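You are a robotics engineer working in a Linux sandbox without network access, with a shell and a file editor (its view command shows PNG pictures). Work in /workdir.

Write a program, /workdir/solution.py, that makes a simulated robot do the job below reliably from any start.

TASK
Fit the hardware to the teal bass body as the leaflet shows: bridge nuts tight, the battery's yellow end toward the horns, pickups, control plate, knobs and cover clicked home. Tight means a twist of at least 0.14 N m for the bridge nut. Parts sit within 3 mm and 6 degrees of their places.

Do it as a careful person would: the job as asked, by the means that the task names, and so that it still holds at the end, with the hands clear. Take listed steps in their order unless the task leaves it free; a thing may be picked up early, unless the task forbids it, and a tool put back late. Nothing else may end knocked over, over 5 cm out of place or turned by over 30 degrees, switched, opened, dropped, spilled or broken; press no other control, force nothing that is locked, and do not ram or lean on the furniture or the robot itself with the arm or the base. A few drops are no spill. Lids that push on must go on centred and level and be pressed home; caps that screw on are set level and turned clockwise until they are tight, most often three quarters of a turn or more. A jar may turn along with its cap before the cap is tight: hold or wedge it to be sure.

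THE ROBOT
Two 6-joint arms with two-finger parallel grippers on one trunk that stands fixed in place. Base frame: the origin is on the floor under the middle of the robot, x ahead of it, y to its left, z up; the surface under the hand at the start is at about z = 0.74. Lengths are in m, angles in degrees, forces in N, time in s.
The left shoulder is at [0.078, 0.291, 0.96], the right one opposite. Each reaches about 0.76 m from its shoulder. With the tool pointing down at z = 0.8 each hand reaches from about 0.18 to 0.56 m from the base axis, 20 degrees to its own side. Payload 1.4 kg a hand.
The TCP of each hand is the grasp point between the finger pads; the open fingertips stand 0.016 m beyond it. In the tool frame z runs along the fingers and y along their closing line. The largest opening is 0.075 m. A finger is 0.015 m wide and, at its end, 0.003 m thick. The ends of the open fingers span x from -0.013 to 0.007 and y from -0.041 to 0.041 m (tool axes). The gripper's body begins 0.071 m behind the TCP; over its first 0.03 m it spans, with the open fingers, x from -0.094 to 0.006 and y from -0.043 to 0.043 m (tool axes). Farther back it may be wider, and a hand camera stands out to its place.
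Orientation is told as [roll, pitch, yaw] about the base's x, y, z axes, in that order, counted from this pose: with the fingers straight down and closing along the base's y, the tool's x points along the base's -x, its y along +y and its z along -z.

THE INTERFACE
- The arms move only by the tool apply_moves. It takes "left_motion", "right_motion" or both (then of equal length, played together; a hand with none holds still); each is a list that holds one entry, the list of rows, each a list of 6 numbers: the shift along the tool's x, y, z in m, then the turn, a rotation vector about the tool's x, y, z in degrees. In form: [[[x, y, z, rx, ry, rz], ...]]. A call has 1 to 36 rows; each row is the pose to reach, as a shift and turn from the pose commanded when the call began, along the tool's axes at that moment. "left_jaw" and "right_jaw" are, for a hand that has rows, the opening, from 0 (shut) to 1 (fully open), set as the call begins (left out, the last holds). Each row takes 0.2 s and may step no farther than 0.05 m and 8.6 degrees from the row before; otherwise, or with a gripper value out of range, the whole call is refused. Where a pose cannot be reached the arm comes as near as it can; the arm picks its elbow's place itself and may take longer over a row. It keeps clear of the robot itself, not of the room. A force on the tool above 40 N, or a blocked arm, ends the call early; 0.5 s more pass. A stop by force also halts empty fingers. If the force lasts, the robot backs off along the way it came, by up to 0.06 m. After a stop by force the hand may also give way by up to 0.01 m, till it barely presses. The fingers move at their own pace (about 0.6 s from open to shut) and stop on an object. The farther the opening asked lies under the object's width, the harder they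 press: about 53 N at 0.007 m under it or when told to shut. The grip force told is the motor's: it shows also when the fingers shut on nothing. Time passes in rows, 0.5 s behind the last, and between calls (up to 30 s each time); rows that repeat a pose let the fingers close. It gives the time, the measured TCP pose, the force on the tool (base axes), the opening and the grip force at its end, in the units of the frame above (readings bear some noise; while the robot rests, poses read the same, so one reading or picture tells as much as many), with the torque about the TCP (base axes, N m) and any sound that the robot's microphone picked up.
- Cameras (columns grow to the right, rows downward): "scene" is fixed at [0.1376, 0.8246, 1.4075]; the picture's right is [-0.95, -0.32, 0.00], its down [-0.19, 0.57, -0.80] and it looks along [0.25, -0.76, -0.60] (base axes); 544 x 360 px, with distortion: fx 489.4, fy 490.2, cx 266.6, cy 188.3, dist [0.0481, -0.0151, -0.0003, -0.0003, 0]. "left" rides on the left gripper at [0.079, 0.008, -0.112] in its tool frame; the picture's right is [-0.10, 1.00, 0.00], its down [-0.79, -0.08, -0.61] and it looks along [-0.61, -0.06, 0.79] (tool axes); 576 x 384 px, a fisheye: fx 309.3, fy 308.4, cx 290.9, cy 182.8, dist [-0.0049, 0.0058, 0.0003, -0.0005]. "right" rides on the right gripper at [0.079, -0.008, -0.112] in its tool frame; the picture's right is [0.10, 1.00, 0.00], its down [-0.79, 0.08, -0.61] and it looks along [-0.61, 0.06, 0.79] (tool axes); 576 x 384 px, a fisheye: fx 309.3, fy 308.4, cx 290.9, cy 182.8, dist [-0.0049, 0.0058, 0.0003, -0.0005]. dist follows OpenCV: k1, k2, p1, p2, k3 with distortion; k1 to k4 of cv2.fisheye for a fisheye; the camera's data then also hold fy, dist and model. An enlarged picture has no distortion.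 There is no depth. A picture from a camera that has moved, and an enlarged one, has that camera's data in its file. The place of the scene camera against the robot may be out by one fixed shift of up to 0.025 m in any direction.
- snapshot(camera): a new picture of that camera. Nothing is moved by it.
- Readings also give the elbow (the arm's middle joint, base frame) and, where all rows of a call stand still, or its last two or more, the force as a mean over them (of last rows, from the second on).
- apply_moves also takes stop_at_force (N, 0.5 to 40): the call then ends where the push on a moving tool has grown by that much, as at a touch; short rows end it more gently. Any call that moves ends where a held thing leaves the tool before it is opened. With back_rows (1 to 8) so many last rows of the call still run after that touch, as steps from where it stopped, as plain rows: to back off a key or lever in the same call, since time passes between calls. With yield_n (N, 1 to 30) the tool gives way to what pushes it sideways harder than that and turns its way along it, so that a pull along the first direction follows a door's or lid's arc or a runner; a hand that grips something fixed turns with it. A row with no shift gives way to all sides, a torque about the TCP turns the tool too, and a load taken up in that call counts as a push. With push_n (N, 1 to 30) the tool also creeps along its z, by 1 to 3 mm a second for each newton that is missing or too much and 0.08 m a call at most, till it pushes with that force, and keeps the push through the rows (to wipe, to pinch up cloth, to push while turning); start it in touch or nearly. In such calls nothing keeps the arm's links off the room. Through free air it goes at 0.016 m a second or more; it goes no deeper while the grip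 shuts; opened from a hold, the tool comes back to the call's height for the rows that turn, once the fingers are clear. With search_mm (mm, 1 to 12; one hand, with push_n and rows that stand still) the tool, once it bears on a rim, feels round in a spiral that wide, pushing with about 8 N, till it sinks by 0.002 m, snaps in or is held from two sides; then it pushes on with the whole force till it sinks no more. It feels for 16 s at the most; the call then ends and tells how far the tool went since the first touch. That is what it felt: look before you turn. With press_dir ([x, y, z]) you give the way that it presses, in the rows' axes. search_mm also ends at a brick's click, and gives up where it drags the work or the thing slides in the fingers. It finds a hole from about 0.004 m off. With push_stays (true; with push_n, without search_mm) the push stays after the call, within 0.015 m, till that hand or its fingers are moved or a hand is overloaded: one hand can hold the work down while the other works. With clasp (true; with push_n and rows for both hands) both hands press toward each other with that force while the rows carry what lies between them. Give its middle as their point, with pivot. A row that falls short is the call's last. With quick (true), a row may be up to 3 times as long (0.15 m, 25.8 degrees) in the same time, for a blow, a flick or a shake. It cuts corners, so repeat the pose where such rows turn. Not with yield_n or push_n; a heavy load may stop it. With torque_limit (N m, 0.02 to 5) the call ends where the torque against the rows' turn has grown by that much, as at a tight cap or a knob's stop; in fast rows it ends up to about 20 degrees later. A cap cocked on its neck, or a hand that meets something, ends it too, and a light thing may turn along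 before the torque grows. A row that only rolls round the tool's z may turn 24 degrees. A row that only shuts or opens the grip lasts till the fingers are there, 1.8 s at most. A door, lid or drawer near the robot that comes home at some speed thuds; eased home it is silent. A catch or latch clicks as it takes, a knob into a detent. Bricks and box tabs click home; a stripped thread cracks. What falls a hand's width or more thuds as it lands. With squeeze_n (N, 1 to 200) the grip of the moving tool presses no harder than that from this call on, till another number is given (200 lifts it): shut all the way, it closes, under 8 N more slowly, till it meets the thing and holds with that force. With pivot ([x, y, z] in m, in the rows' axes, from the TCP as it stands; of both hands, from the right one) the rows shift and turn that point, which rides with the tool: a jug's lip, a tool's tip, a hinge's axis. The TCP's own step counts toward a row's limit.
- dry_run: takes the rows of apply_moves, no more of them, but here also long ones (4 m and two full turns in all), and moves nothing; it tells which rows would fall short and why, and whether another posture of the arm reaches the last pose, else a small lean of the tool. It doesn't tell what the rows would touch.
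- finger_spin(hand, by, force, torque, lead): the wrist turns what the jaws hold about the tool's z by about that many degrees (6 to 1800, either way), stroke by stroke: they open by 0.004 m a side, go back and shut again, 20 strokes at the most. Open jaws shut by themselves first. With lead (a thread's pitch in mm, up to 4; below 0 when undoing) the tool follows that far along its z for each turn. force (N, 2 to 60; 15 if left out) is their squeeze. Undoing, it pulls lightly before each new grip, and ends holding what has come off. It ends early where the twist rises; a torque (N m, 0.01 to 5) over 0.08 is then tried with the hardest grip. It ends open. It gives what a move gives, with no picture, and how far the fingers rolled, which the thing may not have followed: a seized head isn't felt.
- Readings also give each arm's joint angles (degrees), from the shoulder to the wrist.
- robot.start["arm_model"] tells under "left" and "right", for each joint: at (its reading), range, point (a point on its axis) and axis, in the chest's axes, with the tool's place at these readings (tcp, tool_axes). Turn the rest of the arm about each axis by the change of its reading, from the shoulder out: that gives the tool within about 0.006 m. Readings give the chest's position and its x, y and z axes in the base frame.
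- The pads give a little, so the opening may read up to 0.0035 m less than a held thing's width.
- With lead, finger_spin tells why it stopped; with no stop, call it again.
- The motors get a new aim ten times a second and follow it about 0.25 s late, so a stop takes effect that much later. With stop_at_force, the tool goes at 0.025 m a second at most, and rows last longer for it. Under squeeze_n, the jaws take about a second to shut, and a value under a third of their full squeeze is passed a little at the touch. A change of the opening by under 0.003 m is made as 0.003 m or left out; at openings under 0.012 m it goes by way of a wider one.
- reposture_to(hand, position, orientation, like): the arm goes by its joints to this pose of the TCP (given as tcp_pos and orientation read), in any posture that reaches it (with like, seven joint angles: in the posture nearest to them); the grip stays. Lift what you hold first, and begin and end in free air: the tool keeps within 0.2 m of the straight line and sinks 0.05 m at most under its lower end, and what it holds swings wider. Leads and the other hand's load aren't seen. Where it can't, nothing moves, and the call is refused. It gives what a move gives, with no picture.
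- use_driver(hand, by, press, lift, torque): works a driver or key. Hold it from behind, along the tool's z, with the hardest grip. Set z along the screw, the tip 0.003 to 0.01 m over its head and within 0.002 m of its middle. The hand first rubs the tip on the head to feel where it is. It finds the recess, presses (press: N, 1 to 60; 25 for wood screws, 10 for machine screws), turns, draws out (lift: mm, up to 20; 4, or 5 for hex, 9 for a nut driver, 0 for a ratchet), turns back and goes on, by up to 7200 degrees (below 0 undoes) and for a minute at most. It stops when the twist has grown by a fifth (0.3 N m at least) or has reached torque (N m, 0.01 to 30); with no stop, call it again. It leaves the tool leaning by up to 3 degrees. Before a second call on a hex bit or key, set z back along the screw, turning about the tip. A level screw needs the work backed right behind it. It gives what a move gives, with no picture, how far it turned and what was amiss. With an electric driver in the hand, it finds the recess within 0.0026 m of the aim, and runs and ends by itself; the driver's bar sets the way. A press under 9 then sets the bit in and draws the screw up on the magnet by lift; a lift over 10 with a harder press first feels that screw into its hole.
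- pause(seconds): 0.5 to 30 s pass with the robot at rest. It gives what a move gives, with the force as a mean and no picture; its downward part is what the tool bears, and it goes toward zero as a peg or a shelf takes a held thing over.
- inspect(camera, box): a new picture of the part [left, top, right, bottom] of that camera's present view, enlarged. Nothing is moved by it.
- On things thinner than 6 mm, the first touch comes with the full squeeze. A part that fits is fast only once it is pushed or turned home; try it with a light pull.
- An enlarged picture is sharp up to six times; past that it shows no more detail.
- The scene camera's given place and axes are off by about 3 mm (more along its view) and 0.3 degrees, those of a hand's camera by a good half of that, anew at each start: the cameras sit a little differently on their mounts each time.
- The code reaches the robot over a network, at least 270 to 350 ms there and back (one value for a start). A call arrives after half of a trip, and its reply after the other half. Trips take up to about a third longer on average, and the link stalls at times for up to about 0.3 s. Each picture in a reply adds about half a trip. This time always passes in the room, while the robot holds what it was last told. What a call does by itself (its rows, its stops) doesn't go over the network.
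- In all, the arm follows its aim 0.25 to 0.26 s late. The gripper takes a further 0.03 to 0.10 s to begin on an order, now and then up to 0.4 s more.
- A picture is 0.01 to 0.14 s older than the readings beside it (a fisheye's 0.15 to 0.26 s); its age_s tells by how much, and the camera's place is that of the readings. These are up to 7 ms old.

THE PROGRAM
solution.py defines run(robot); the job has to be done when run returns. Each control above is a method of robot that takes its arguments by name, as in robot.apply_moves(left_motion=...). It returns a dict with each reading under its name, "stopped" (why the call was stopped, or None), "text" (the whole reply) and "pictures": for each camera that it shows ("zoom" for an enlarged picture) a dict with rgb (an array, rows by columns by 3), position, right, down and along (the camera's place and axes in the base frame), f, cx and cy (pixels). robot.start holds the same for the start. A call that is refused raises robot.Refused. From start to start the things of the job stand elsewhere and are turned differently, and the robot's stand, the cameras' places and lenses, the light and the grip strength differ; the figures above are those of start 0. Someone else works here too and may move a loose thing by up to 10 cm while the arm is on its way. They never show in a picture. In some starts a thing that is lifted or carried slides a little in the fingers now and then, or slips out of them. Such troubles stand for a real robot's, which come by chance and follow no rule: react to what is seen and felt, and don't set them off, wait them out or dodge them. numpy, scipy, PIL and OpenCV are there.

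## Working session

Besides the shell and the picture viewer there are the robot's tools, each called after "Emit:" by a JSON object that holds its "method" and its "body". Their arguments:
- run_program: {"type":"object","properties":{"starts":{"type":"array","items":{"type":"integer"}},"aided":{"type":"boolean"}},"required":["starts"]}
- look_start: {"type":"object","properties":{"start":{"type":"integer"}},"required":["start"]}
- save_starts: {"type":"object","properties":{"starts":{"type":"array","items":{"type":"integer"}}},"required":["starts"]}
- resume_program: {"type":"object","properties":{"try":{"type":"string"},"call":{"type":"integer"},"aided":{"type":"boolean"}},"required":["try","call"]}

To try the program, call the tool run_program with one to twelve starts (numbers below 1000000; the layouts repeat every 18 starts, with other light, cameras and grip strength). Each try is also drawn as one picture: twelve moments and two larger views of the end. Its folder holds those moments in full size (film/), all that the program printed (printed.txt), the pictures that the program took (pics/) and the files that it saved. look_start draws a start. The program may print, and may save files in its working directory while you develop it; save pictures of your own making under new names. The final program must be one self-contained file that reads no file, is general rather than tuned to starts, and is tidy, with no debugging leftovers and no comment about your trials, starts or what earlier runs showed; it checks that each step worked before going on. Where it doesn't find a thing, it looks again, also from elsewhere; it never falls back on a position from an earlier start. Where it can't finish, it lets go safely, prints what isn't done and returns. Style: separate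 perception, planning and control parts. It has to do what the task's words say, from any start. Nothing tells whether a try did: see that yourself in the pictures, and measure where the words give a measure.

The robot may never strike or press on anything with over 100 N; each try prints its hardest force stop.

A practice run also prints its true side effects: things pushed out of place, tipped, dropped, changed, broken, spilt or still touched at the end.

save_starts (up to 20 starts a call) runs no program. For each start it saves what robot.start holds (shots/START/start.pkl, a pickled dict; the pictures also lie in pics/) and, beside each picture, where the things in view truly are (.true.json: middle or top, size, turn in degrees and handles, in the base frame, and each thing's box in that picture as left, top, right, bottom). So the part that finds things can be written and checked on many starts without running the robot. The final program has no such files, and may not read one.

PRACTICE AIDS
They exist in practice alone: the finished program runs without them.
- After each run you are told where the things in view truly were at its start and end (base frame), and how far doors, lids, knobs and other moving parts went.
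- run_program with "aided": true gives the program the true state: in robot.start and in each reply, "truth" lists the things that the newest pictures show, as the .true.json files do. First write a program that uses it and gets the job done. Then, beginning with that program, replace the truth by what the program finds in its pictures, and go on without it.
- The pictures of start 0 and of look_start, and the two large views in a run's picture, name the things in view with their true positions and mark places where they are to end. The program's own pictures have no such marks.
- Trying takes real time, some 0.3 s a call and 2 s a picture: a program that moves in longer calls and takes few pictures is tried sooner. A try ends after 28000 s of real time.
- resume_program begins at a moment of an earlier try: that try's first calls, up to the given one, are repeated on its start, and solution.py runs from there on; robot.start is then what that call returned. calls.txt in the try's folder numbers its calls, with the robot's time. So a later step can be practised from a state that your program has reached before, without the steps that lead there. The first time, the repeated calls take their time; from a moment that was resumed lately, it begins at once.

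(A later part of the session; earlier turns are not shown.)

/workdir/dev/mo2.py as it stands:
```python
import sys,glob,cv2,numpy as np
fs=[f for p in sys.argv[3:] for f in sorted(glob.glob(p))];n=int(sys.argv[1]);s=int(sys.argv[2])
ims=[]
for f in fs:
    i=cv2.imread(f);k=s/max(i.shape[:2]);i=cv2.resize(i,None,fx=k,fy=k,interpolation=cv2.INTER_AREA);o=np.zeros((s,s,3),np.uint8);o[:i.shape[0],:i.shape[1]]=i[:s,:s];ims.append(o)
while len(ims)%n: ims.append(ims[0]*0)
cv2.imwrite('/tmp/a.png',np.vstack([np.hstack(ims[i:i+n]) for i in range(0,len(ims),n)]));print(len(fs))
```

```bash
cd /workdir; sed -n 110,256p runs/057_start133/log.txt | cut -c1-150 | grep -v "aim off" | head -120; cat dev/d_base.py dev/d_run.py dev/d_fumble.py; cat dev/zs.sh
```

```text
== knob 2
  study [473|1559] knob (547 -283 762) T0 s1.00 n 2 sup 0.64 col 1.00 sure 9.0
  plan [473|1565] right  c1.5 r1.3 w19 o30 0>0 
  sight (-0.2 -0.4 -0.1) 0.5 deg sup 0.63
  held (-1.2 -0.2 0.2 -0.1 0.9 0.0) 0.69 w17.4
  FUMBLE at (399 -81 855) body frame (54 56 63)
  TROUBLE [486|1581] practice release
Trying again: practice release.
== knob 2
  exam pale (298 -11 800) 55 []
  exam pale (403 -88 800) 28 []
  exam pale (279 -127 800) 46 []
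  exam pale (396 -181 760) 20 []
  exam pale (361 -23 800) 16 []
find 129 missing {'knob': 2} exams 28 [510|1642] []
  exam pale (291 -15 800) 55 []
  exam pale (391 -123 800) 34 []
  exam pale (402 -86 800) 25 []
  exam pale (396 -404 760) 24 ['knob (401 -405 762) T0 s0.64']
  exam pale (392 -97 800) 15 []
  exam pale (229 -80 760) 50 []
  exam pale (224 -150 760) 35 []
  exam pale (402 -185 760) 27 []
  exam pale (443 -213 800) 24 []
  exam pale (289 -172 760) 16 []
  exam pale (228 -117 760) 16 []
  exam pale (241 -10 800) 9 []
  exam pale (365 106 800) 41 []
  exam pale (404 335 760) 33 []
  exam pale (374 313 760) 23 []
  exam pale (391 56 800) 19 []
  exam pale (202 8 760) 18 []
  exam pale (281 142 800) 8 []
  exam pale (197 32 760) 7 []
  exam pale (423 388 760) 13 []
  exam pale (705 486 760) 28 []
find 1286 missing {'knob': 1} exams 49 [589|1919] ['knob (401 -405 762) T0 s0.64']
  study [601|1942] knob (400 -404 762) T0 s1.00 n 3 sup 0.65 col 1.00 sure 9.0
  plan [601|1947] right  c1.6 r1.3 w19 o30 -15>-15 
  sight (0.8 1.9 0.1) 0.7 deg sup 0.63
  held (-0.3 -0.9 0.7 0.3 -0.5 -0.1) 0.83 w17.5
   gauge bias (0.5 -0.1 -0.9) z 829.3
   bear 10 (-0.5 0.2 -0.9) 0.2 deg F (-0 2 10)
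   ! [641|1999]  ['heard: snap']
   bear 18 (-0.3 -0.6 -2.7) 0.1 deg F (-2 -2 17)
  measure [647|2006] 0.4 col 0.91 [([0.246, 0.02, 0.807], 0)]
CHECKPOINT knob call 648 t 1561.1
== knob 1
  exam pale (335 -23 800) 54 []
  exam pale (401 -87 800) 18 []
  exam pale (377 -107 800) 59 []
  exam pale (441 -152 800) 19 []
  exam pale (424 8 800) 29 []
find 129 missing {'knob': 1} exams 54 [664|2038] []
  exam pale (400 -89 800) 35 []
  exam pale (299 -148 800) 41 []
  exam pale (379 -156 800) 31 []
  exam pale (312 -22 800) 27 []
  exam pale (291 -169 760) 18 []
  exam pale (397 -181 760) 15 []
  exam pale (325 162 800) 68 []
  exam pale (345 112 800) 37 []
  exam pale (404 335 760) 32 []
  exam pale (375 318 760) 19 []
  exam pale (197 83 760) 51 []
  exam pale (388 97 800) 38 []
  exam pale (392 136 800) 38 []
  exam pale (414 78 800) 30 []
  exam pale (195 41 760) 17 ['bridge (159 41 772) T159 s0.66']
  exam pale (198 26 760) 9 []
  exam pale (240 -467 760) 18 []
  exam pale (431 428 760) 15 []
  exam pale (419 472 760) 13 []
  exam pale (413 511 760) 28 []
find 1286 missing {'knob': 1} exams 74 [743|2263] ['bridge (159 41 772) T159 s0.66']
  NOT STUDIED [768|2425] knob (427 34 812) T112 s0.52 n 3 sup 0.31 col 0.36 sure 9.0
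  study [827|2632] knob (560 -374 762) T0 s1.00 n 2 sup 0.65 col 1.00 sure 9.0
  plan [827|2637] right  c1.7 r1.4 w19 o30 15>15 
  sight (-0.2 -3.1 0.0) 0.1 deg sup 0.66
  held (0.4 0.1 0.8 -0.1 -0.3 -0.0) 0.79 w17.6
   gauge bias (-0.3 0.0 0.4) z 826.9
   bear 10 (0.7 -0.4 -4.4) 0.2 deg F (1 1 8)
   bear 18 (0.1 -0.5 -5.5) 0.5 deg F (1 1 16)
   bear 26 (-1.9 -2.0 -7.9) 0.9 deg F (1 1 22)
   ! [862|2692]  ["right hand would fall short: row 3, 4, 5, 6 (row 3: the arm would meet the robot's body; short by 0.008 m and 1.0 degrees; no clear
  measure [868|2701] 0.1 col 1.00 [([0.246, 0.06, 0.808], 0)]
   bear 10 (-0.0 -0.0 0.6) 0.3 deg F (-0 1 11)
   ! [878|2711]  ['heard: snap']
   bear 18 (0.4 1.0 -1.0) 0.3 deg F (-2 2 18)
  measure [882|2716] -0.4 col 1.00 [([0.246, 0.06, 0.807], 0)]
CHECKPOINT knob call 883 t 2120.4
== knob 0
  exam pale (399 -89 800) 30 []
  exam pale (305 -32 800) 12 []
find 115 missing {'knob': 1} exams 76 [897|2742] []
  exam pale (285 -97 800) 50 []
  exam pale (402 -87 800) 26 []
  exam pale (407 -75 800) 19 []
  exam pale (396 -99 800) 16 []
  exam pale (419 -162 800) 29 []
  exam pale (228 -74 760) 28 []
  exam pale (294 -173 760) 19 []
  exam pale (396 -180 760) 11 []
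  exam pale (421 96 800) 28 []
  exam pale (395 152 800) 26 []
  exam pale (469 382 760) 21 []
  exam pale (412 473 760) 17 []
find 1286 missing {'knob': 1} exams 88 [955|2974] []
  NOT STUDIED [979|3055] knob (400 -90 805) T34 s0.56 n 3 sup 0.72 col 0.04 sure 9.0
  TROUBLE [1033|3171] a knob is not to be found
Trying again: a knob is not to be found.
== knob 0
  exam pale (401 -87 800) 29 []
  exam pale (294 -133 800) 46 []
  exam pale (326 -14 800) 42 []
  exam pale (395 -180 760) 16 []
find 131 missing {'knob': 1} exams 92 [1052|3206] []
  exam pale (278 -100 800) 45 []
  exam pale (400 -89 800) 37 ['knob (405 -83 799) T29 s0.32']
  exam pale (330 -31 800) 20 []
import pickle,time,sys,os,glob,json
np.set_printoptions(suppress=True,precision=2,linewidth=190)
KINDS={k.name:k for k in LEAFLET_ORDER}
TRUE_NAMES={'bass bridge':BRIDGE,'string saddle':SADDLE,'bass battery':BATTERY,'wide pickup':WIDE_PICKUP,'slim pickup':SLIM_PICKUP,'bridge nut':NUT,'control plate':PLATE,'dome knob':KNOB,'battery cover':COVER}
def mm6(p): return twist(p)*[1e3,1e3,1e3,1,1,1]
class Dev:
    """robot wrapper that counts calls"""
    def __init__(s,robot,start=None,n=0): s._r=robot;s.start=start or robot.start;s.Refused=robot.Refused;s.n=n;s.truth=None
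    def __getattr__(s,name):
        def f(**k):
            s.n+=1;r=getattr(s._r,name)(**k)
            if r.get('truth'): s.truth=r['truth']
            return r
        return f
def skey(r): return '%.1f_%s'%(r['time'],'_'.join('%d'%round(1e4*x) for x in list(r['left_tcp_pos'])+list(r['right_tcp_pos'])))
class P(pickle.Pickler):
    def persistent_id(s,o):
        if isinstance(o,Kind): return ('kind',o.name)
        if isinstance(o,Dev): return ('robot',)
        if isinstance(o,Terrain): return ('none',)
        if isinstance(o,Shape):
            for n,x in dict(globals(),**{'F%d'%i:f for i,f in FINGERS.items()}).items():
                if x is o: return ('shape',n)
        if isinstance(o,type) and o.__name__ in globals() and globals()[o.__name__] is o: return ('shape',o.__name__)
class U(pickle.Unpickler):
    def persistent_load(s,p):
        if p[0]=='kind': return KINDS[p[1]]
        if p[0]=='robot': return s.robot
        if p[0]=='shape': return dict(globals(),**{'F%d'%i:f for i,f in FINGERS.items()})[p[1]]
def checkpoint(b,label,extra=None):
    r=b.link.robot;b.link.call('pause',seconds=.5)
    with open('/workdir/dev/states/%s.pkl'%skey(b.link.readings),'wb') as f:
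        pickle.dump((r.start,r.n),f);P(f).dump((b,extra))
    print('CHECKPOINT',label,'call',r.n,'t',b.link.readings['time'])
def restore(robot):
    key=np.array(skey(robot.start).split('_'),float)
    if key[0]<1: return None,None
    fs=sorted(glob.glob('/workdir/dev/states/*.pkl'),key=os.path.getmtime)[::-1]
    d=[np.abs(np.array(os.path.basename(f)[:-4].split('_'),float)-key).sum() for f in fs];p=fs[int(np.argmin(d))];print('restore',skey(robot.start),p,min(d))
    with open(p,'rb') as f:
        start,n=pickle.load(f);u=U(f);u.robot=Dev(robot,start,n);b,extra=u.load()
    b.link.readings=robot.start;vars(b).setdefault("brink",b.mat[0,3]-.198);b.settle(b.body,b.mat);return b,extra
def layout_truth(start):
    best=None
    for s in range(18):
        d={}
        for c in ['scene','left','right']:
            for t in json.load(open(f'/workdir/shots/{s}/pics/000_{c}.true.json'))['things']: d[(t['name'],tuple(t['centre']))]=t
        tr=start['truth'];tr=tr['things'] if isinstance(tr,dict) else tr
        n=sum((t['name'],tuple(t['centre'])) in d for t in tr)
        if best is None or n>best[0]: best=(n,list(d.values()))
    return best[1]
def truth_parts(b,things):
    t=[t for t in things if t['name']=='bass body'][0]
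    fix=b.body@shift(-.0016,-.0029,-.0095)@inverse(shift(*t['centre'][:2],.7825)@turn(Z,t['yaw']));out=[]
    for t in things:
        if t['name'] in TRUE_NAMES:
            k=TRUE_NAMES[t['name']];out.append(Part(k,fix@shift(t['centre'])@turn(Z,t['yaw'])@turn(X,t['tilt'])@shift(-k.middle)))
    return out
def pic(name,v,items,blockers=()):
    im=(255*(v.rgb/255)**.8).astype(np.uint8).copy();cols=[(255,0,255),(0,255,0),(255,60,0),(0,160,255)]
    for k,(shape,pose) in enumerate(items):
        Q=apply(pose,shape.edges(apply(inverse(pose),v.eye)).points);Q=Q[v.shows(Q,0,blockers)]
        for p in v.project(Q): cv2.circle(im,(int(p[0]*16),int(p[1]*16)),14,cols[k%4],-1,cv2.LINE_AA,4)
    pic.n=getattr(pic,'n',0)+1
    pickle.dump(({k:x for k,x in vars(v).items() if k not in('cache','blockers')},[p for _,p in v.blockers],[p for _,p in items]),open('v_%03d_%s.pkl'%(pic.n,name),'wb'))
    cv2.putText(im,name,(3,20),0,.7,(255,255,0),2);cv2.imwrite('o_%03d_%s.png'%(pic.n,name),im[...,::-1])
def brief(r):
    t=r['text'];keep=[l for l in t.split('\n') if not any(l.startswith(x) for x in('left','right','chest','time','truth'))]
    return ' / '.join(keep)[:300]
import traceback,resource
VERBOSE=False
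real_run=run
def a_fit(r,x,f,k,n):
    if x is not f.bench.seated(k,n): checkpoint(f.bench,k.name)
wrap(Fitter,'fit',a_fit,lambda f,k,n:print('==',k.name,n) or (getattr(f.bench.seated(k,n),'home',0) and f.bench.seated(k,n)))
def b_rec(f):
    print('  TROUBLE',tt(),sys.exc_info()[1]);'view' in LAST and pic('trouble',LAST['view'],[])
wrap(Fitter,'recover',None,b_rec)
wrap(globals(),'calibrate',lambda r,*a:LAST.update(misses=r[1]))
def a_find(r,x,b,pts,*a):
    print('find',len(pts),'missing',{k.name:int(b.missing(k)) for k in LEAFLET_ORDER if b.missing(k)},'exams',ME.get('exams'),tt(),[desc(p) for p in b.loose if p not in x or VERBOSE])
    if not a: checkpoint(b,'inventory')
wrap(Bench,'find_parts',a_find,lambda b,*a:list(b.loose))
wrap(Bench,'set_up',lambda r,x,b:(print('misses',p3(LAST['misses'])),checkpoint(b,'set_up')))
def run(robot):
    b,x=restore(robot);job=Job(Dev(robot)) if b is None else Job.__new__(Job)
    if b is not None:
        job.bench=b;job.fitter=Fitter(b)
        for p in b.fitted: p.home=p.home or p.fast
        for k,v in vars(Bench(b.link.robot)).items(): vars(b).setdefault(k,v)
        for h,a in b.arms.items(): vars(a).setdefault('home',Arm(Link(b.link.robot),h).home)
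        job.prepare=lambda:b.loose or b.fitted or b.find_parts(b.floor())
    ME['b']=job.bench;globals()['Job']=lambda robot:job
    out=sys.stdout;sys.stdout=open('log.txt','w',buffering=1)
    try: real_run(robot)
    except Exception: traceback.print_exc(file=sys.stdout);traceback.print_exc(limit=-2,file=out)
    sys.stdout=out
    lines=open('log.txt').read().split('\n')
    print('\n'.join(l[:150] for l in lines if l.startswith(('  TROUBLE','Stopped','Not done','All hard'))))
    print('hops',sum(l.startswith('   aim') for l in lines)-2*len(job.bench.fitted),tt(),'cpu %.0f mem %d'%(time.process_time(),resource.getrusage(0).ru_maxrss/1e3))

FUMBLE={'armed':False,'todo':[]}
real_follow,real_come=Arm.follow,Fitter.come_to_seat
def follow(arm,way,*a,**k):
    if not(FUMBLE['armed'] and len(way)>12): return real_follow(arm,way,*a,**k)
    FUMBLE['armed']=False;cut=int(len(way)*FUMBLE['rng'].uniform(.5,1))
    real_follow(arm,way[:cut]);print('  FUMBLE at',p3(arm.tool[:3,3]*1e3,0),'body frame',p3(apply(inverse(ME['b'].body),arm.tool[:3,3])*1e3,0))
    arm.set_jaw(OPEN,3);arm.set_jaw(0,3);raise Trouble('practice release')
def come(f,carry,number):
    key=(f.hold.kind,len([p for p in f.bench.fitted if p.kind is f.hold.kind]))
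    if key in FUMBLE['todo']: FUMBLE['todo'].remove(key);FUMBLE['armed']=True
    try: return real_come(f,carry,number)
    finally: FUMBLE['armed']=False
Arm.follow,Fitter.come_to_seat=follow,come
def assemble(job):
    b=job.bench;st=b.link.robot.start;tr=st['truth'];tr=tr['things'] if isinstance(tr,dict) else tr
    def same(s):
        d={(t['name'],tuple(t['centre'])) for c in['scene','left','right'] for t in json.load(open(f'/workdir/shots/{s}/pics/000_{c}.true.json'))['things']}
        return sum((t['name'],tuple(t['centre'])) in d for t in tr)
    layout=max(range(18),key=same);rng=FUMBLE['rng']=np.random.default_rng(layout+int(b.link.readings['time']))
    if layout%2: kinds=[WIDE_PICKUP,SLIM_PICKUP,PLATE,KNOB,BATTERY,COVER];FUMBLE['todo']=[((WIDE_PICKUP,SLIM_PICKUP)[layout//2%2],0),(PLATE,0),(KNOB,int(rng.integers(3))),(BATTERY,0),(COVER,0)]
    else: kinds=[WIDE_PICKUP,SLIM_PICKUP,BRIDGE,NUT,SADDLE];FUMBLE['todo']=[(BRIDGE,0),(NUT,int(rng.integers(2))),(SADDLE,int(rng.integers(2))),(SADDLE,int(rng.integers(2,4)))]
    for kind in kinds:
        try:
            while job.open_seats(kind): job.persist(job.fitter.fit,kind,job.open_seats(kind)[0],patience=7)
            if kind is SADDLE: job.check_saddles()
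        except MISHAPS as t:
            print('Stopped:',kind.name,t)
            if kind in(BRIDGE,PLATE): kinds[:]=[k if k.host is not kind else WIDE_PICKUP for k in kinds]
    job.undone=lambda:[k.name for k in kinds for _ in job.open_seats(k)]
Job.assemble=assemble
#!/bin/sh
# zs.sh RUN FROM TO [cols size]
fs=$(ls runs/$1/pics/*_zoom.png | awk -F/ -v a=$2 -v b=$3 '{split($NF,p,"_"); if (p[1]+0>=a && p[1]+0<=b) print p[1]+0, $0}' | sort -n | cut -d' ' -f2)
echo $fs | tr ' ' '\n' | sed 's#.*/##; s#_zoom.png##' | xargs -n ${4:-6}
python3 dev/mo2.py ${4:-6} ${5:-230} $fs
```

```bash
cd /workdir; cat dev/d_log.py; ls runs/057_start133 | grep -v "^o_" | head -30; ls runs/057_start133/pics | sed -n '1,5p'; grep -n "inspect\|snapshot" runs/057_start133/calls.txt | awk -F'[ :]' '$2>485 && $2<600' | cut -c1-120 | head -60
```

```text
T0=time.time();ME={}
def tt(): return '[%d|%d]'%(ME['b'].link.robot.n,time.time()-T0)
def wrap(cls,name,after=None,before=None):
    f=getattr(cls,name) if not isinstance(cls,dict) else cls[name]
    def g(*a,**k):
        x=before(*a,**k) if before else None
        r=f(*a,**k)
        if after: after(r,x,*a,**k)
        return r
    cls.__setitem__(name,g) if isinstance(cls,dict) else setattr(cls,name,g)
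LAST={}
wrap(Arm,'enlarge',lambda r,x,*a,**k:LAST.update(view=r))
wrap(globals(),'fit_shape',lambda r,x,shape,*a,**k:isinstance(shape,Shape) and LAST.update({shape:r}))
def p3(v,n=1): return '('+' '.join('%.*f'%(n,x) for x in v)+')'
def desc(p): return '%s %s T%d s%.2f'%(p.kind.name,p3(p.centre*1e3,0),angle(p.pose[:3,2],Z),p.support)
def pit(t): return int(round(np.degrees(np.arcsin(t[2,0]))))
wrap(Link,'call',lambda r,x,s,c,**k:(r.get('stopped') or 'heard' in r['text'] or 'short' in r['text']) and print('   !',tt(),(r.get('stopped') or '')[:70],[l[:170] for l in r['text'].split('\n') if l.startswith('heard') or 'short' in l]))
def a_exam(r,x,b,blob,*a):
    new=[p for p in b.loose if p not in x];pic('ex',LAST['view'],[(p.kind.shape,p.pose) for p in new])
    print('  exam',blob.sort,p3(blob.point*1e3,0),int(blob.length*1e3),[desc(p) for p in new])
    ME['exams']=ME.get('exams',0)+1
wrap(Bench,'examine',a_exam,lambda b,*a:list(b.loose))
def a_rec(r,x,*a): LAST['found']=r
wrap(globals(),'recognise',a_rec)
def a_study(r,x,b,part):
    f=LAST['found'];print('  study' if r else '  NOT STUDIED',tt(),desc(part),'n',len(f.views),'sup %.2f col %.2f sure %.1f'%(f.support,f.colour,min(f.sureness,9)))
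    pic('study',f.views[-1],[(part.kind.shape,f.poses[-1])])
wrap(Bench,'study',a_study)
wrap(Fitter,'plan',lambda c,x,*a:c and print('  plan DRAG',tt(),c.hand,'r%.1f'%c.risk,p3(c.move*1e3),pit(c.pick),int(heading(c.pick[:3,0]))) if isinstance(c,Drag) else c and print('  plan',tt(),c.hand,'ROUGH'*c.rough,'c%.1f r%.1f w%.0f o%.0f %d>%d'%(c.cost,c.risk,c.width*1e3,c.opening*1e3,pit(c.pick),pit(c.place)),'' if c.rest is None else 'rest '+p3(c.rest[:3,3]*1e3,0)))
def a_sight(r,x,f,arm,part):
    print('  sight',p3((apply(r,part.kind.middle)-part.centre)*1e3),'%.1f deg'%part.kind.turn_between(r,part.pose),'sup %.2f'%LAST[part.kind.shape].support);pic('sight',LAST['view'],[(part.kind.shape,r)])
wrap(Fitter,'sight',a_sight)
def a_refit(r,x,h,view,*a):
    LAST['refit']='held %s %.2f'%(p3(mm6(h.grip@inverse(x))),r.support)
    if not a: print('  '+LAST['refit'],'w%.1f'%(h.arm.opening*1e3));pic('held',view,[(h.kind.shape,r.pose)])
wrap(Hold,'refit',a_refit,lambda h,*a:h.grip)
def a_whole(r,x,view,body,*a):
    LAST['whole']=r;d=(r.pose-body)[:3,3]*1e3
    if np.linalg.norm(d)>3.5 or r.support<.45: print('   body moved',p3(d),'%.2f'%r.support)
wrap(globals(),'fit_assembly',a_whole)
def a_aim(r,x,f,n):
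    seat,v=r,LAST['view'];h=f.hold;k=h.kind;d=mm6(h.pose@inverse(seat));d[:3]=(h.pose-seat)[:3,3]*1e3-[0,0,k.entry]
    print('   aim off',p3(d),'z %.1f'%(h.arm.tool[2,3]*1e3),LAST['refit'],'seat',p3((seat-f.bench.body@k.seat(n))[:3,3]*1e3),'%.2f'%LAST['whole'].support,'%.2f'%LAST[k.host.shape if k.host else BODY].support)
    pic('aim',v,[(BODY,LAST['whole' if k.host else BODY].pose),(k.shape,h.pose)]+([(k.host.shape,LAST[k.host.shape].pose)] if k.host else []))
wrap(Fitter,'aim',a_aim)
wrap(Arm,'bear_down',lambda r,x,arm,tool,point,force:force!=4.5 and print('   bear',force,p3((arm.tool-tool)[:3,3]*1e3),'%.1f deg'%gap(arm.tool,tool)[1],'F',p3(arm.reading('force'),0)))
def a_meas(r,x,f,view,part):
    tr=[t for t in f.bench.link.robot.truth or [] if TRUE_NAMES.get(t['name']) is part.kind and np.linalg.norm(np.array(t['centre'])-part.centre)<.015]
    print('  measure',tt(),'NOT THERE' if r is None else '%.1f'%(r*1e3),'col %.2f'%LAST['col'],[(t['centre'],t['tilt']) for t in tr]);pic('meas',LAST['view'],[(part.kind.shape,shift(0,0,r or 0)@LAST['seat'])],[(BODY_BLOCK,f.bench.body,0)])
wrap(globals(),'colour_match',lambda r,*a:LAST.update(col=r))
wrap(Fitter,'see_fitted',a_meas);wrap(Fitter,'see_seat',lambda r,*a:LAST.update(seat=r))
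wrap(Fitter,'wring',lambda r,x,f,arm,part,before,t:print('   wring',tt(),'%.2f before %.2f turned %.0f'%(r,before,gap(x,arm.tool)[1])),lambda f,arm,*a:arm.tool)
wrap(Fitter,'hook_on',lambda r,x,f,s:print('   hooked %.1f'%((f.hold.pose-r)[2,3]*1e3)))
wrap(Hold,'gauge',lambda r,x,h,*a:print('   gauge bias',p3(h.bias*1e3),'z %.1f'%(h.arm.tool[2,3]*1e3)))
calls.txt
film
film.png
log.txt
pics
printed.txt
solution.py
v_001_ex.pkl
v_002_ex.pkl
v_003_ex.pkl
v_004_ex.pkl
v_005_ex.pkl
v_006_ex.pkl
v_007_ex.pkl
v_008_ex.pkl
v_009_ex.pkl
v_010_ex.pkl
v_011_ex.pkl
v_012_ex.pkl
v_013_ex.pkl
v_014_ex.pkl
v_015_ex.pkl
v_016_ex.pkl
v_017_ex.pkl
v_018_ex.pkl
v_019_ex.pkl
v_020_ex.pkl
v_021_ex.pkl
v_022_study.pkl
v_023_sight.pkl
000_left.json
000_left.png
000_right.json
000_right.png
000_scene.json
493:493 1163.1 s snapshot
495:495 1166.5 s snapshot
498:498 1176.0 s snapshot
500:500 1179.1 s snapshot
502:502 1183.6 s inspect
504:504 1186.6 s inspect
506:506 1190.5 s inspect
508:508 1193.6 s inspect
510:510 1206.5 s inspect
513:513 1218.7 s snapshot
516:516 1228.2 s snapshot
519:519 1236.2 s snapshot
521:521 1241.1 s snapshot
523:523 1246.7 s snapshot
526:526 1256.5 s snapshot
528:528 1260.5 s snapshot
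531:531 1269.2 s snapshot
534:534 1277.4 s snapshot
537:537 1285.4 s snapshot
540:540 1294.2 s snapshot
542:542 1300.3 s snapshot
544:544 1304.8 s snapshot
546:546 1309.0 s inspect
549:549 1317.6 s inspect
551:551 1322.7 s inspect
553:553 1327.4 s inspect
555:555 1332.9 s inspect
557:557 1345.3 s inspect
559:559 1355.3 s inspect
561:561 1360.2 s inspect
563:563 1364.9 s inspect
565:565 1368.1 s inspect
567:567 1375.4 s inspect
569:569 1389.6 s inspect
572:572 1397.5 s inspect
574:574 1400.9 s inspect
576:576 1406.2 s inspect
578:578 1412.3 s inspect
580:580 1415.9 s inspect
582:582 1425.9 s inspect
584:584 1429.0 s inspect
586:586 1443.0 s inspect
589:589 1450.8 s inspect
592:592 1458.3 s inspect
593:593 1458.9 s snapshot
596:596 1466.5 s inspect
597:597 1467.1 s snapshot
```

```bash
cd /workdir; sh dev/zs.sh 057_start133 502 553 4 340; cp /tmp/a.png /tmp/a1.png; sed -n 155,246p runs/057_start141/log.txt | cut -c1-130 | grep -v "aim off" | head -70
```

```text
503 517 521 525
530 537
6
  FUMBLE at (345 10 842) body frame (-34 6 50)
  TROUBLE [633|2054] practice release
Trying again: practice release.
== knob 0
  exam pale (342 -20 800) 20 []
  exam pale (411 61 800) 19 []
  exam pale (411 36 800) 10 []
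find 126 missing {'knob': 1} exams 37 [651|2092] []
  exam pale (347 -20 800) 19 []
  exam pale (350 -81 800) 68 []
  exam pale (283 -168 760) 25 []
  exam pale (297 -124 800) 20 []
  exam pale (222 -160 760) 18 []
  exam pale (226 -84 760) 8 []
  exam pale (331 168 800) 51 []
  exam pale (397 49 800) 63 []
  exam pale (332 77 800) 34 []
  exam pale (466 379 760) 21 []
  exam pale (718 511 760) 66 []
  exam pale (699 476 760) 12 []
find 1281 missing {'knob': 1} exams 49 [709|2414] []
  TROUBLE [787|2689] a knob is not to be found
Trying again: a knob is not to be found.
== knob 0
  exam pale (346 -20 800) 21 []
find 126 missing {'knob': 1} exams 50 [798|2728] []
  exam pale (364 -3 800) 34 []
  exam pale (349 -19 800) 22 []
  exam pale (223 -95 760) 63 []
  exam pale (285 -121 800) 41 []
  exam pale (355 -78 800) 39 []
  exam pale (429 -151 800) 26 []
  exam pale (218 -144 760) 16 []
  exam pale (277 -49 800) 11 []
  exam pale (292 -170 760) 8 []
  exam pale (222 -107 760) 8 []
  exam pale (208 -14 760) 8 []
  exam pale (329 167 800) 60 []
  exam pale (435 102 800) 16 []
  exam pale (368 155 800) 59 []
  exam pale (196 98 760) 55 []
  exam pale (321 63 800) 41 []
  exam pale (258 148 800) 40 []
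  exam pale (219 153 760) 38 []
  exam pale (327 191 760) 33 []
  exam pale (201 6 760) 9 []
  exam pale (394 177 760) 8 []
find 1281 missing {'knob': 1} exams 71 [877|3135] []
  study [891|3161] knob (347 -21 796) T0 s1.00 n 3 sup 0.61 col 0.42 sure 9.0
  plan [891|3164] left  c3.1 r2.4 w19 o30 -7>-7 
  sight (-0.5 -0.8 -0.1) 0.1 deg sup 0.53
  held (-9.0 -1.4 -2.0 -0.1 3.5 0.2) 0.72 w17.2
   gauge bias (3.6 0.5 -5.7) z 824.4
   body moved (-1.1 -1.5 -3.3) 0.53
   body moved (-1.2 -1.7 -4.2) 0.53
   body moved (0.1 -0.2 -3.9) 0.52
   gauge bias (1.9 0.2 -3.1) z 826.0
   body moved (0.5 0.5 -3.5) 0.56
   body moved (0.8 0.4 -3.9) 0.54
   body moved (0.8 0.5 -4.2) 0.53
   body moved (-0.1 -0.1 -3.6) 0.55
   gauge bias (3.1 0.4 -5.0) z 825.2
   body moved (-0.5 -0.5 -3.9) 0.53
   body moved (-0.6 -0.7 -3.6) 0.53
   body moved (0.6 -0.0 -3.9) 0.53
   body moved (0.9 0.4 -3.7) 0.53
   gauge bias (1.6 0.2 -2.6) z 825.8
  TROUBLE [1035|3364] the knob does not enter its seat
  held (-0.0 0.1 -0.1 -0.0 0.1 -0.0) 0.78 w17.2
Stopped: knob the knob does not enter its seat
```

View /tmp/a1.png

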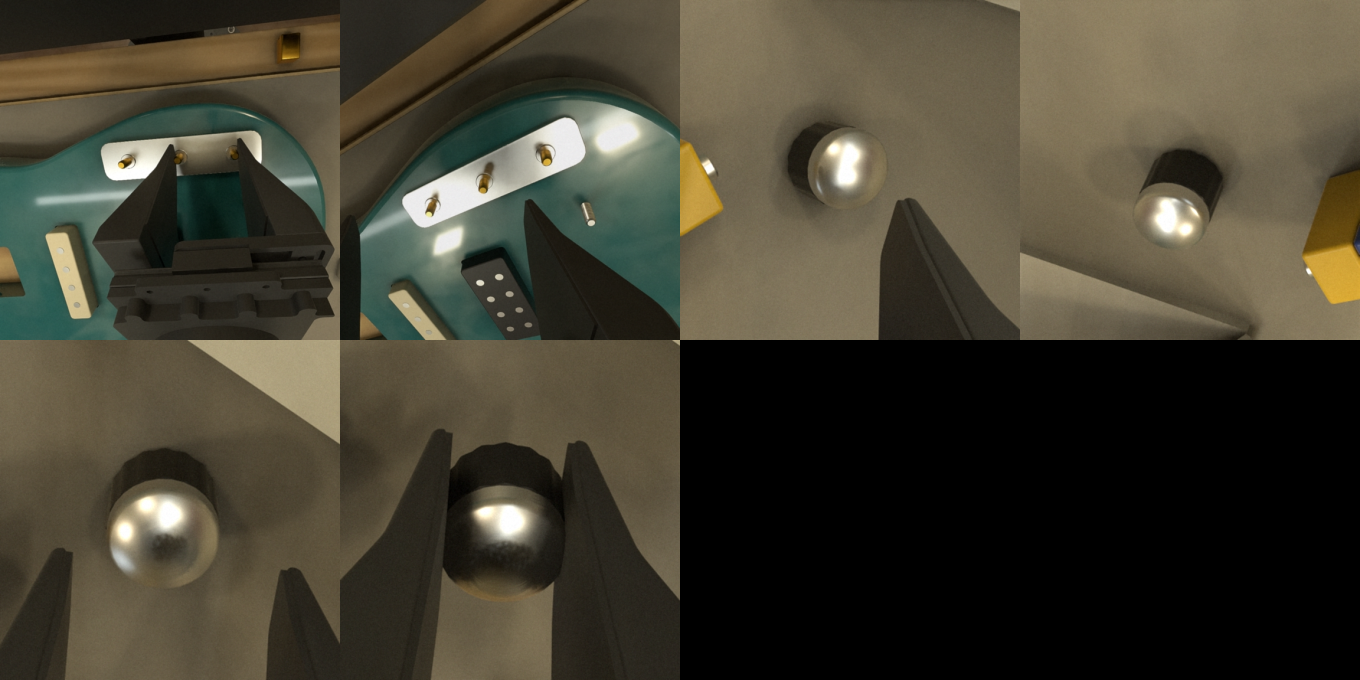

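```bash
cd /workdir; ls runs/057_start133/o_* | sed 's#.*/o_##;s#.png##' | xargs | fold -w 200; ls runs/057_start141/o_* | sed 's#.*/o_##;s#.png##' | xargs | fold -w 200
```

```text
001_ex 002_ex 003_ex 004_ex 005_ex 006_ex 007_ex 008_ex 009_ex 010_ex 011_ex 012_ex 013_ex 014_ex 015_ex 016_ex 017_ex 018_ex 019_ex 020_ex 021_ex 022_study 023_sight 024_held 025_aim 026_aim 027_aim 
028_meas 029_study 030_sight 031_held 032_held 033_sight 034_held 035_trouble 036_ex 037_study 038_sight 039_held 040_held 041_sight 042_held 043_aim 044_aim 045_aim 046_aim 047_meas 048_meas 049_stud
y 050_sight 051_held 052_trouble 053_ex 054_study 055_sight 056_trouble 057_study 058_sight 059_held 060_held 061_sight 062_held 063_aim 064_aim 065_aim 066_aim 067_meas 068_study 069_sight 070_held 0
71_trouble 072_ex 073_ex 074_ex 075_ex 076_ex 077_ex 078_ex 079_ex 080_ex 081_ex 082_ex 083_ex 084_ex 085_ex 086_ex 087_ex 088_ex 089_ex 090_ex 091_ex 092_ex 093_ex 094_ex 095_ex 096_ex 097_ex 098_stu
dy 099_sight 100_held 101_aim 102_aim 103_aim 104_aim 105_aim 106_meas 107_ex 108_ex 109_ex 110_ex 111_ex 112_ex 113_ex 114_ex 115_ex 116_ex 117_ex 118_ex 119_ex 120_ex 121_ex 122_ex 123_ex 124_ex 125
_ex 126_ex 127_ex 128_ex 129_ex 130_ex 131_ex 132_study 133_study 134_sight 135_held 136_aim 137_aim 138_aim 139_aim 140_meas 141_meas 142_ex 143_ex 144_ex 145_ex 146_ex 147_ex 148_ex 149_ex 150_ex 15
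1_ex 152_ex 153_ex 154_ex 155_ex 156_study 157_trouble 158_ex 159_ex 160_ex 161_ex 162_ex 163_ex 164_ex 165_ex 166_ex 167_ex 168_ex 169_ex 170_ex 171_ex 172_ex 173_ex 174_ex 175_ex 176_ex 177_ex 178_s
tudy 179_trouble 180_study 181_sight 182_held 183_held 184_sight 185_held 186_trouble 187_ex 188_ex 189_study 190_sight 191_held 192_aim 193_aim 194_aim 195_aim 196_meas 197_meas 198_study 199_sight 2
00_held 201_trouble 202_ex 203_study 204_sight 205_held 206_aim 207_aim 208_meas 209_meas
001_ex 002_ex 003_ex 004_ex 005_ex 006_ex 007_ex 008_ex 009_ex 010_ex 011_ex 012_ex 013_ex 014_ex 015_ex 016_ex 017_ex 018_ex 019_ex 020_study 021_sight 022_held 023_aim 024_aim 025_aim 026_aim 027_me
as 028_study 029_sight 030_held 031_held 032_sight 033_held 034_trouble 035_ex 036_ex 037_ex 038_ex 039_study 040_sight 041_held 042_aim 043_aim 044_aim 045_meas 046_study 047_sight 048_held 049_held 
050_sight 051_held 052_trouble 053_ex 054_ex 055_ex 056_ex 057_ex 058_ex 059_ex 060_ex 061_study 062_sight 063_held 064_held 065_sight 066_held 067_aim 068_aim 069_aim 070_meas 071_study 072_sight 073
_held 074_aim 075_aim 076_aim 077_aim 078_meas 079_study 080_study 081_sight 082_held 083_aim 084_aim 085_aim 086_aim 087_meas 088_meas 089_ex 090_ex 091_ex 092_study 093_sight 094_held 095_trouble 09
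6_ex 097_ex 098_ex 099_ex 100_ex 101_ex 102_ex 103_ex 104_ex 105_ex 106_ex 107_ex 108_ex 109_ex 110_ex 111_trouble 112_ex 113_ex 114_ex 115_ex 116_ex 117_ex 118_ex 119_ex 120_ex 121_ex 122_ex 123_ex 1
24_ex 125_ex 126_ex 127_ex 128_ex 129_ex 130_ex 131_ex 132_ex 133_ex 134_study 135_sight 136_held 137_aim 138_aim 139_aim 140_aim 141_aim 142_aim 143_aim 144_aim 145_aim 146_aim 147_aim 148_aim 149_ai
m 150_aim 151_aim 152_aim 153_aim 154_aim 155_aim 156_aim 157_aim 158_aim 159_trouble 160_held 161_study 162_sight 163_held 164_trouble 165_ex 166_study 167_sight 168_held 169_aim 170_aim 171_aim 172_
aim 173_aim 174_meas 175_study 176_sight 177_held 178_trouble 179_ex 180_ex 181_ex 182_ex 183_ex 184_ex 185_ex 186_ex 187_ex 188_ex 189_ex 190_ex 191_ex 192_study 193_sight 194_held 195_aim 196_aim 19
7_aim 198_aim 199_meas
```

```bash
cd /workdir; A=runs/057_start133; B=runs/057_start141; python3 dev/mo2.py 4 340 $A/o_073_ex.png $A/o_079_ex.png $A/o_108_ex.png $A/o_156_study.png $B/o_096_ex.png $B/o_099_ex.png $B/o_112_ex.png $B/o_134_study.png $B/o_135_sight.png $B/o_136_held.png $B/o_138_aim.png $B/o_145_aim.png
```

```text
12
```

View /tmp/a.png

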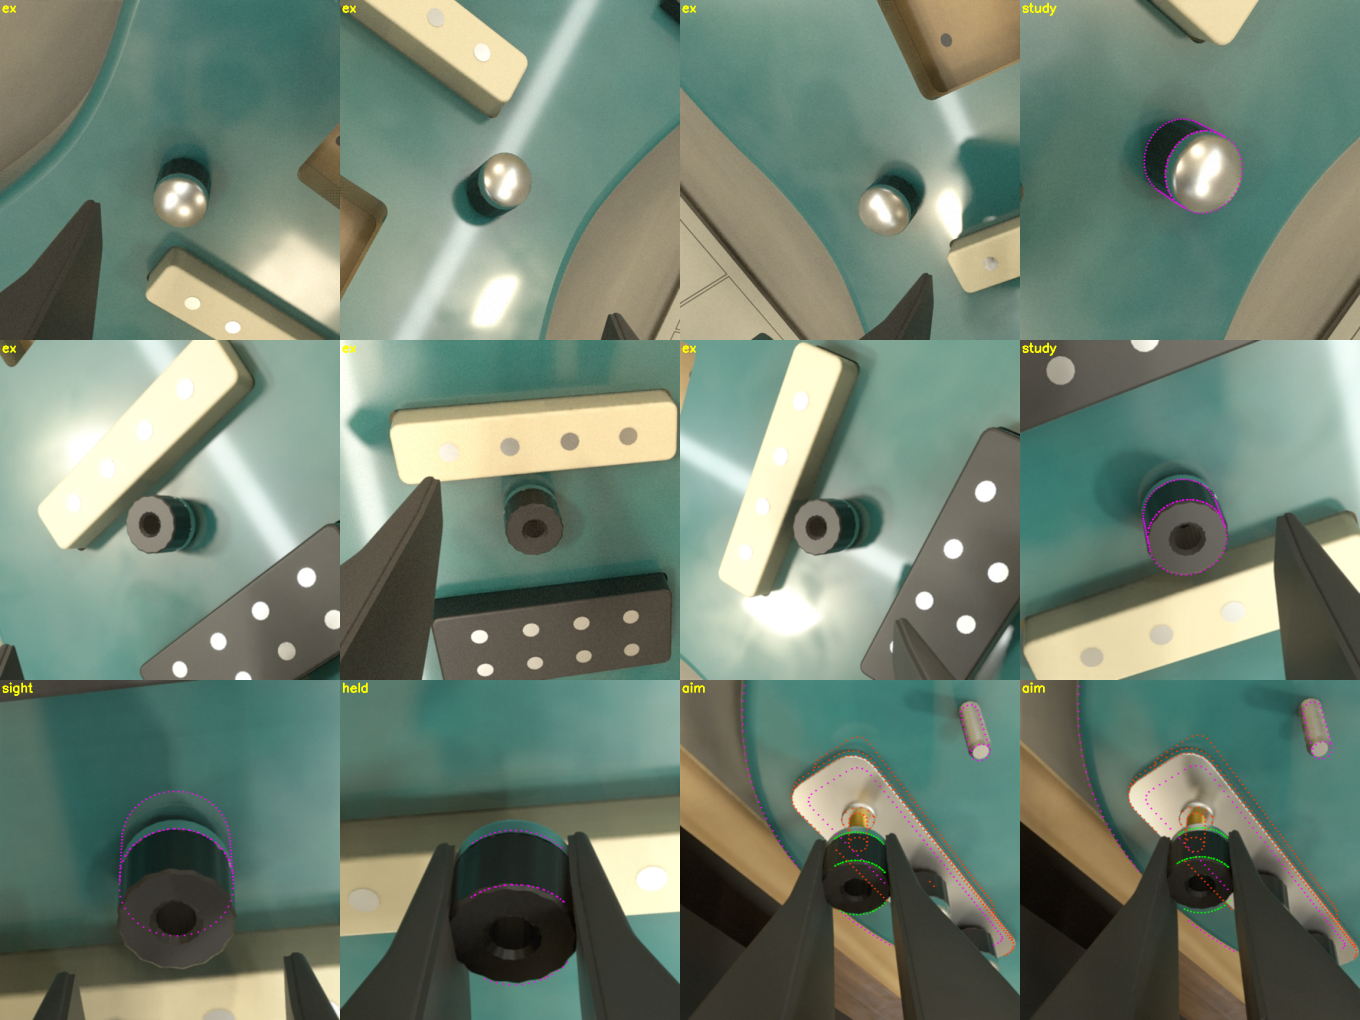

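```bash
cd /workdir; cat src/30_shapes.py | sed -n 1,189p; grep -n "def teal" -A12 src/*.py; grep -n "colour_match" src/*.py
```

```text
# ======================================================================================
# Models: shapes made of convex solids, with the edges that a camera can see of them
# ======================================================================================

# How the colour changes from a material to what usually lies beside it (red, green, blue).
CONTRAST = {"black": (1, 1, 1), "brass": (-1, -0.4, 1.4), "yellow": (-1, -0.4, 1.4),
            "blue": (1, 0.5, -1.2), "cream": (-1, -1, -0.5), "teal": (1, -0.5, -0.3),
            "spot": (-1, -1, -1), "grey": (1, 0.3, -0.7),
            "chrome": (0, 0, 0), "steel": (0, 0, 0), "any": (0, 0, 0)}


def rounded(length, width, radius=0.0, x=0.0, y=0.0):
    """Corners of a rectangle, counterclockwise, with rounded corners."""
    arc = np.radians(np.linspace(0, 90, 5 if radius else 1))
    points = [np.c_[x + sx * (length / 2 - radius) + radius * np.cos(arc + k * np.pi / 2),
                    y + sy * (width / 2 - radius) + radius * np.sin(arc + k * np.pi / 2)]
              for k, (sx, sy) in enumerate([(1, 1), (-1, 1), (-1, -1), (1, -1)])]
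    return np.vstack(points)


def circle(diameter, x=0.0, y=0.0, sides=24):
    t = np.arange(sides) * 2 * np.pi / sides
    radius = diameter / (1 + np.cos(np.pi / sides))
    return np.c_[x + radius * np.cos(t), y + radius * np.sin(t)]


def layers(outline, *heights):
    return np.vstack([np.c_[outline, np.full(len(outline), z)] for z in heights])


def brick(length, width, low, high, radius=0.0, x=0.0, y=0.0):
    """Core of a box whose edges are all rounded by that radius."""
    outline = rounded(length - 2 * radius, width - 2 * radius, 0, x, y)
    return layers(outline, low + radius, high - radius)


class Solid:
    """The convex hull of some points (mm), grown by a radius."""

    def __init__(self, points, material="any", radius=0.0):
        hull = ConvexHull(np.asarray(points, float) * MM)
        self.material, self.radius = material, radius * MM
        self.corners = hull.points[hull.vertices]
        self.facets = hull.points[hull.simplices]
        self.normals = hull.equations[:, :3]
        self.planes = np.unique(hull.equations.round(7), axis=0) - [0, 0, 0, self.radius]
        self.creases = []
        for i, others in enumerate(hull.neighbors):
            for k, j in enumerate(others):
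                if j > i and angle(self.normals[i], self.normals[j]) > 1:
                    a, b = hull.points[np.delete(hull.simplices[i], k)]
                    self.creases.append((a, b, self.normals[i], self.normals[j]))

    def depth(self, points):
        """How far the points lie inside (below zero: about how far outside)."""
        return -(points @ self.planes[:, :3].T + self.planes[:, 3]).max(-1)

    def hides(self, eye, points, margin=0.0):
        rate = (points - eye) @ self.planes[:, :3].T
        start = self.planes[:, :3] @ eye + self.planes[:, 3] - margin
        when = -start / np.where(np.abs(rate) < 1e-12, 1e-12, rate)
        enter = np.where(rate < 0, when, 0).max(-1)
        return enter < np.where(rate < 0, 1, np.minimum(when, 1)).min(-1)


@dataclass
class Mark:
    """A line drawn on a face (mm), counterclockwise round its material, seen from outside."""
    points: np.ndarray
    material: str = "any"
    weight: float = 1.0
    normal: tuple = (0, 0, 1)
    closed: bool = True
    fillet: float = 0.0


@dataclass
class Edges:
    points: np.ndarray
    along: np.ndarray
    outward: np.ndarray
    weight: np.ndarray
    contrast: np.ndarray

    def __getitem__(self, keep):
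        return Edges(*(column[keep] for column in vars(self).values()))


class Shape:
    """Solids and marks, sampled along their edges and over their faces."""

    def __init__(self, solids, marks=(), step=2.0, creases=0.5):
        self.solids, self.marks, self.step = list(solids), list(marks), step * MM
        rows = []
        for owner, solid in enumerate(self.solids):
            for a, b, first, second in solid.creases:
                sharp = creases if angle(first, second) > 50 else 0.0
                rows += self._sample(a, b, first, second, solid.radius, 1.0, sharp, owner,
                                     solid.material)
        for mark in marks:
            points, normal = mark.points * MM, np.array(mark.normal, float)
            count = len(points) - (not mark.closed)
            for a, b in zip(points[:count], np.roll(points, -1, 0)):
                rows += self._sample(a, b, normal, unit(np.cross(b - a, normal)),
                                     mark.fillet * MM, mark.weight, 0.0, -1, mark.material)
        columns = [np.array(column) for column in zip(*rows)]
        point, _, first, second, radius, _, _, owners, _ = columns
        materials = np.array([solid.material for solid in self.solids] + [""])[owners]
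        keep = np.ones(len(rows), bool)
        for owner, solid in enumerate(self.solids):
            one, other = (solid.depth(point + a * (radius[:, None] + 0.2 * MM) - b * 0.2 * MM) > 0
                          for a, b in ((first, second), (second, first)))
            buried = np.where(materials == solid.material, one | other, one & other)
            keep &= ~buried | np.isin(owners, (owner, -1))
        (self.point, self.along, self.first, self.second, self.radius, self.weight, self.sharp,
         self.owner, self.contrast) = (column[keep] for column in columns)
        if self.solids:
            self._sample_faces()

    def _sample(self, a, b, first, second, radius, weight, sharp, owner, material):
        length = np.linalg.norm(b - a)
        count = max(1, round(length / self.step))
        share = weight * length / count / self.step
        return [(a + (b - a) * (k + 0.5) / count, unit(b - a), first, second, radius, share,
                 sharp, owner, unit(CONTRAST[material])) for k in range(count)]

    def _sample_faces(self, count=240):
        facets = np.vstack([solid.facets for solid in self.solids])
        normals = np.vstack([solid.normals for solid in self.solids])
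        owners = np.concatenate([[k] * len(s.facets) for k, s in enumerate(self.solids)])
        area = np.linalg.norm(np.cross(facets[:, 1] - facets[:, 0], facets[:, 2] - facets[:, 0]),
                              axis=1)
        pick = np.searchsorted(np.cumsum(area) / area.sum(), (np.arange(count) + 0.5) / count)
        mix = np.random.default_rng(0).dirichlet([1.5] * 3, count)
        radius = np.array([solid.radius for solid in self.solids])[owners[pick], None]
        points = (facets[pick] * mix[..., None]).sum(1) + radius * normals[pick]
        free = np.max([s.depth(points + 0.2 * MM * normals[pick]) for s in self.solids], 0) < 0
        self.skin, self.skin_normal = points[free], normals[pick][free]
        self.skin_owner = owners[pick][free]
        self.hull = np.vstack([solid.corners + solid.radius * 0.85 * np.sign(
            solid.corners - solid.corners.mean(0)) for solid in self.solids])
        self.reach = np.linalg.norm(self.hull, axis=1).max()

    def depth(self, points):
        return np.max([solid.depth(points) for solid in self.solids], 0)

    def hides(self, eye, points, margin=0.0):
        hidden = np.zeros(len(points), bool)
        for solid in self.solids:
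            hidden |= solid.hides(eye, points, margin)
        return hidden

    def _unhidden(self, eye, points, owner):
        seen = np.ones(len(points), bool)
        for k, solid in enumerate(self.solids):
            others = owner != k
            if others.any():
                seen[others] &= ~solid.hides(eye, points[others], -0.15 * MM)
        return seen

    def edges(self, eye):
        """The outlines, creases and marks that show from this point of the shape's frame."""
        sight = unit(eye - self.point)
        a, b = (self.first * sight).sum(1), (self.second * sight).sum(1)
        mark = self.owner < 0
        rim = np.where(mark, (self.radius > 0) & (a > 0.1) & (b < 0.05), a * b < 0)
        flat = mark & (self.radius == 0) & (a > 0.15)
        crease = ~mark & (a > 0.12) & (b > 0.12) & (self.sharp > 0)
        keep = np.flatnonzero(rim | flat | crease)
        middle = unit(self.first[keep] + self.second[keep])
        side = unit(np.cross(self.along[keep], sight[keep]))
        side *= np.sign((side * middle).sum(1, keepdims=True))
        crease, flat = crease[keep], flat[keep]
        outward = np.where(crease[:, None], middle, side)
        points = self.point[keep] + self.radius[keep, None] * outward
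        edges = Edges(points, self.along[keep],
                      np.where(flat[:, None], self.second[keep], outward),
                      self.weight[keep] * np.where(crease, self.sharp[keep], 1.0),
                      self.contrast[keep] * ~crease[:, None])
        return edges[self._unhidden(eye, points, self.owner[keep])]

    def faces(self, eye):
        """Points of the faces that show from there, and the solid that each lies on."""
        facing = (unit(eye - self.skin) * self.skin_normal).sum(1) > 0.2
        points, owner = self.skin[facing], self.skin_owner[facing]
        seen = self._unhidden(eye, points, owner)
        return points[seen], owner[seen]


src/54_body.py:69:def teal(view):
src/54_body.py-70-    red, green, blue = np.moveaxis(view.smooth(0) + 8, -1, 0)
src/54_body.py-71-    return (green > 1.15 * red) & (blue > 1.1 * red) & (blue < 1.25 * green) & (green > 40)
src/54_body.py-72-
src/54_body.py-73-
src/54_body.py-74-def spot_body(views, height):
src/54_body.py-75-    """The level pose at which the body's outline and cavities best match the teal in view."""
src/54_body.py-76-    grid, half = Grid(0.005), 50
src/54_body.py-77-    seen = sum(grid.lay_out(view, view.clear() * (teal(view) - 0.4), height) for view in views)
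src/54_body.py-78-    best = (0.0, None)
src/54_body.py-79-    for yaw in range(0, 360, 5):
src/54_body.py-80-        def cells(outline):
src/54_body.py-81-            turned = outline * MM @ turn(Z, yaw)[:2, :2].T / grid.cell + half
src/56_recognise.py:151:def colour_match(view, kind, pose, blockers, floor=0.0):
src/56_recognise.py:227:    colour = max(colour_match(view, kind, fit.pose, blockers) for view, fit in zip(views, fits))
src/80_handling.py:341:        colour = colour_match(view, kind, fit.pose, blockers, BODY_TOP + 0.003)
```

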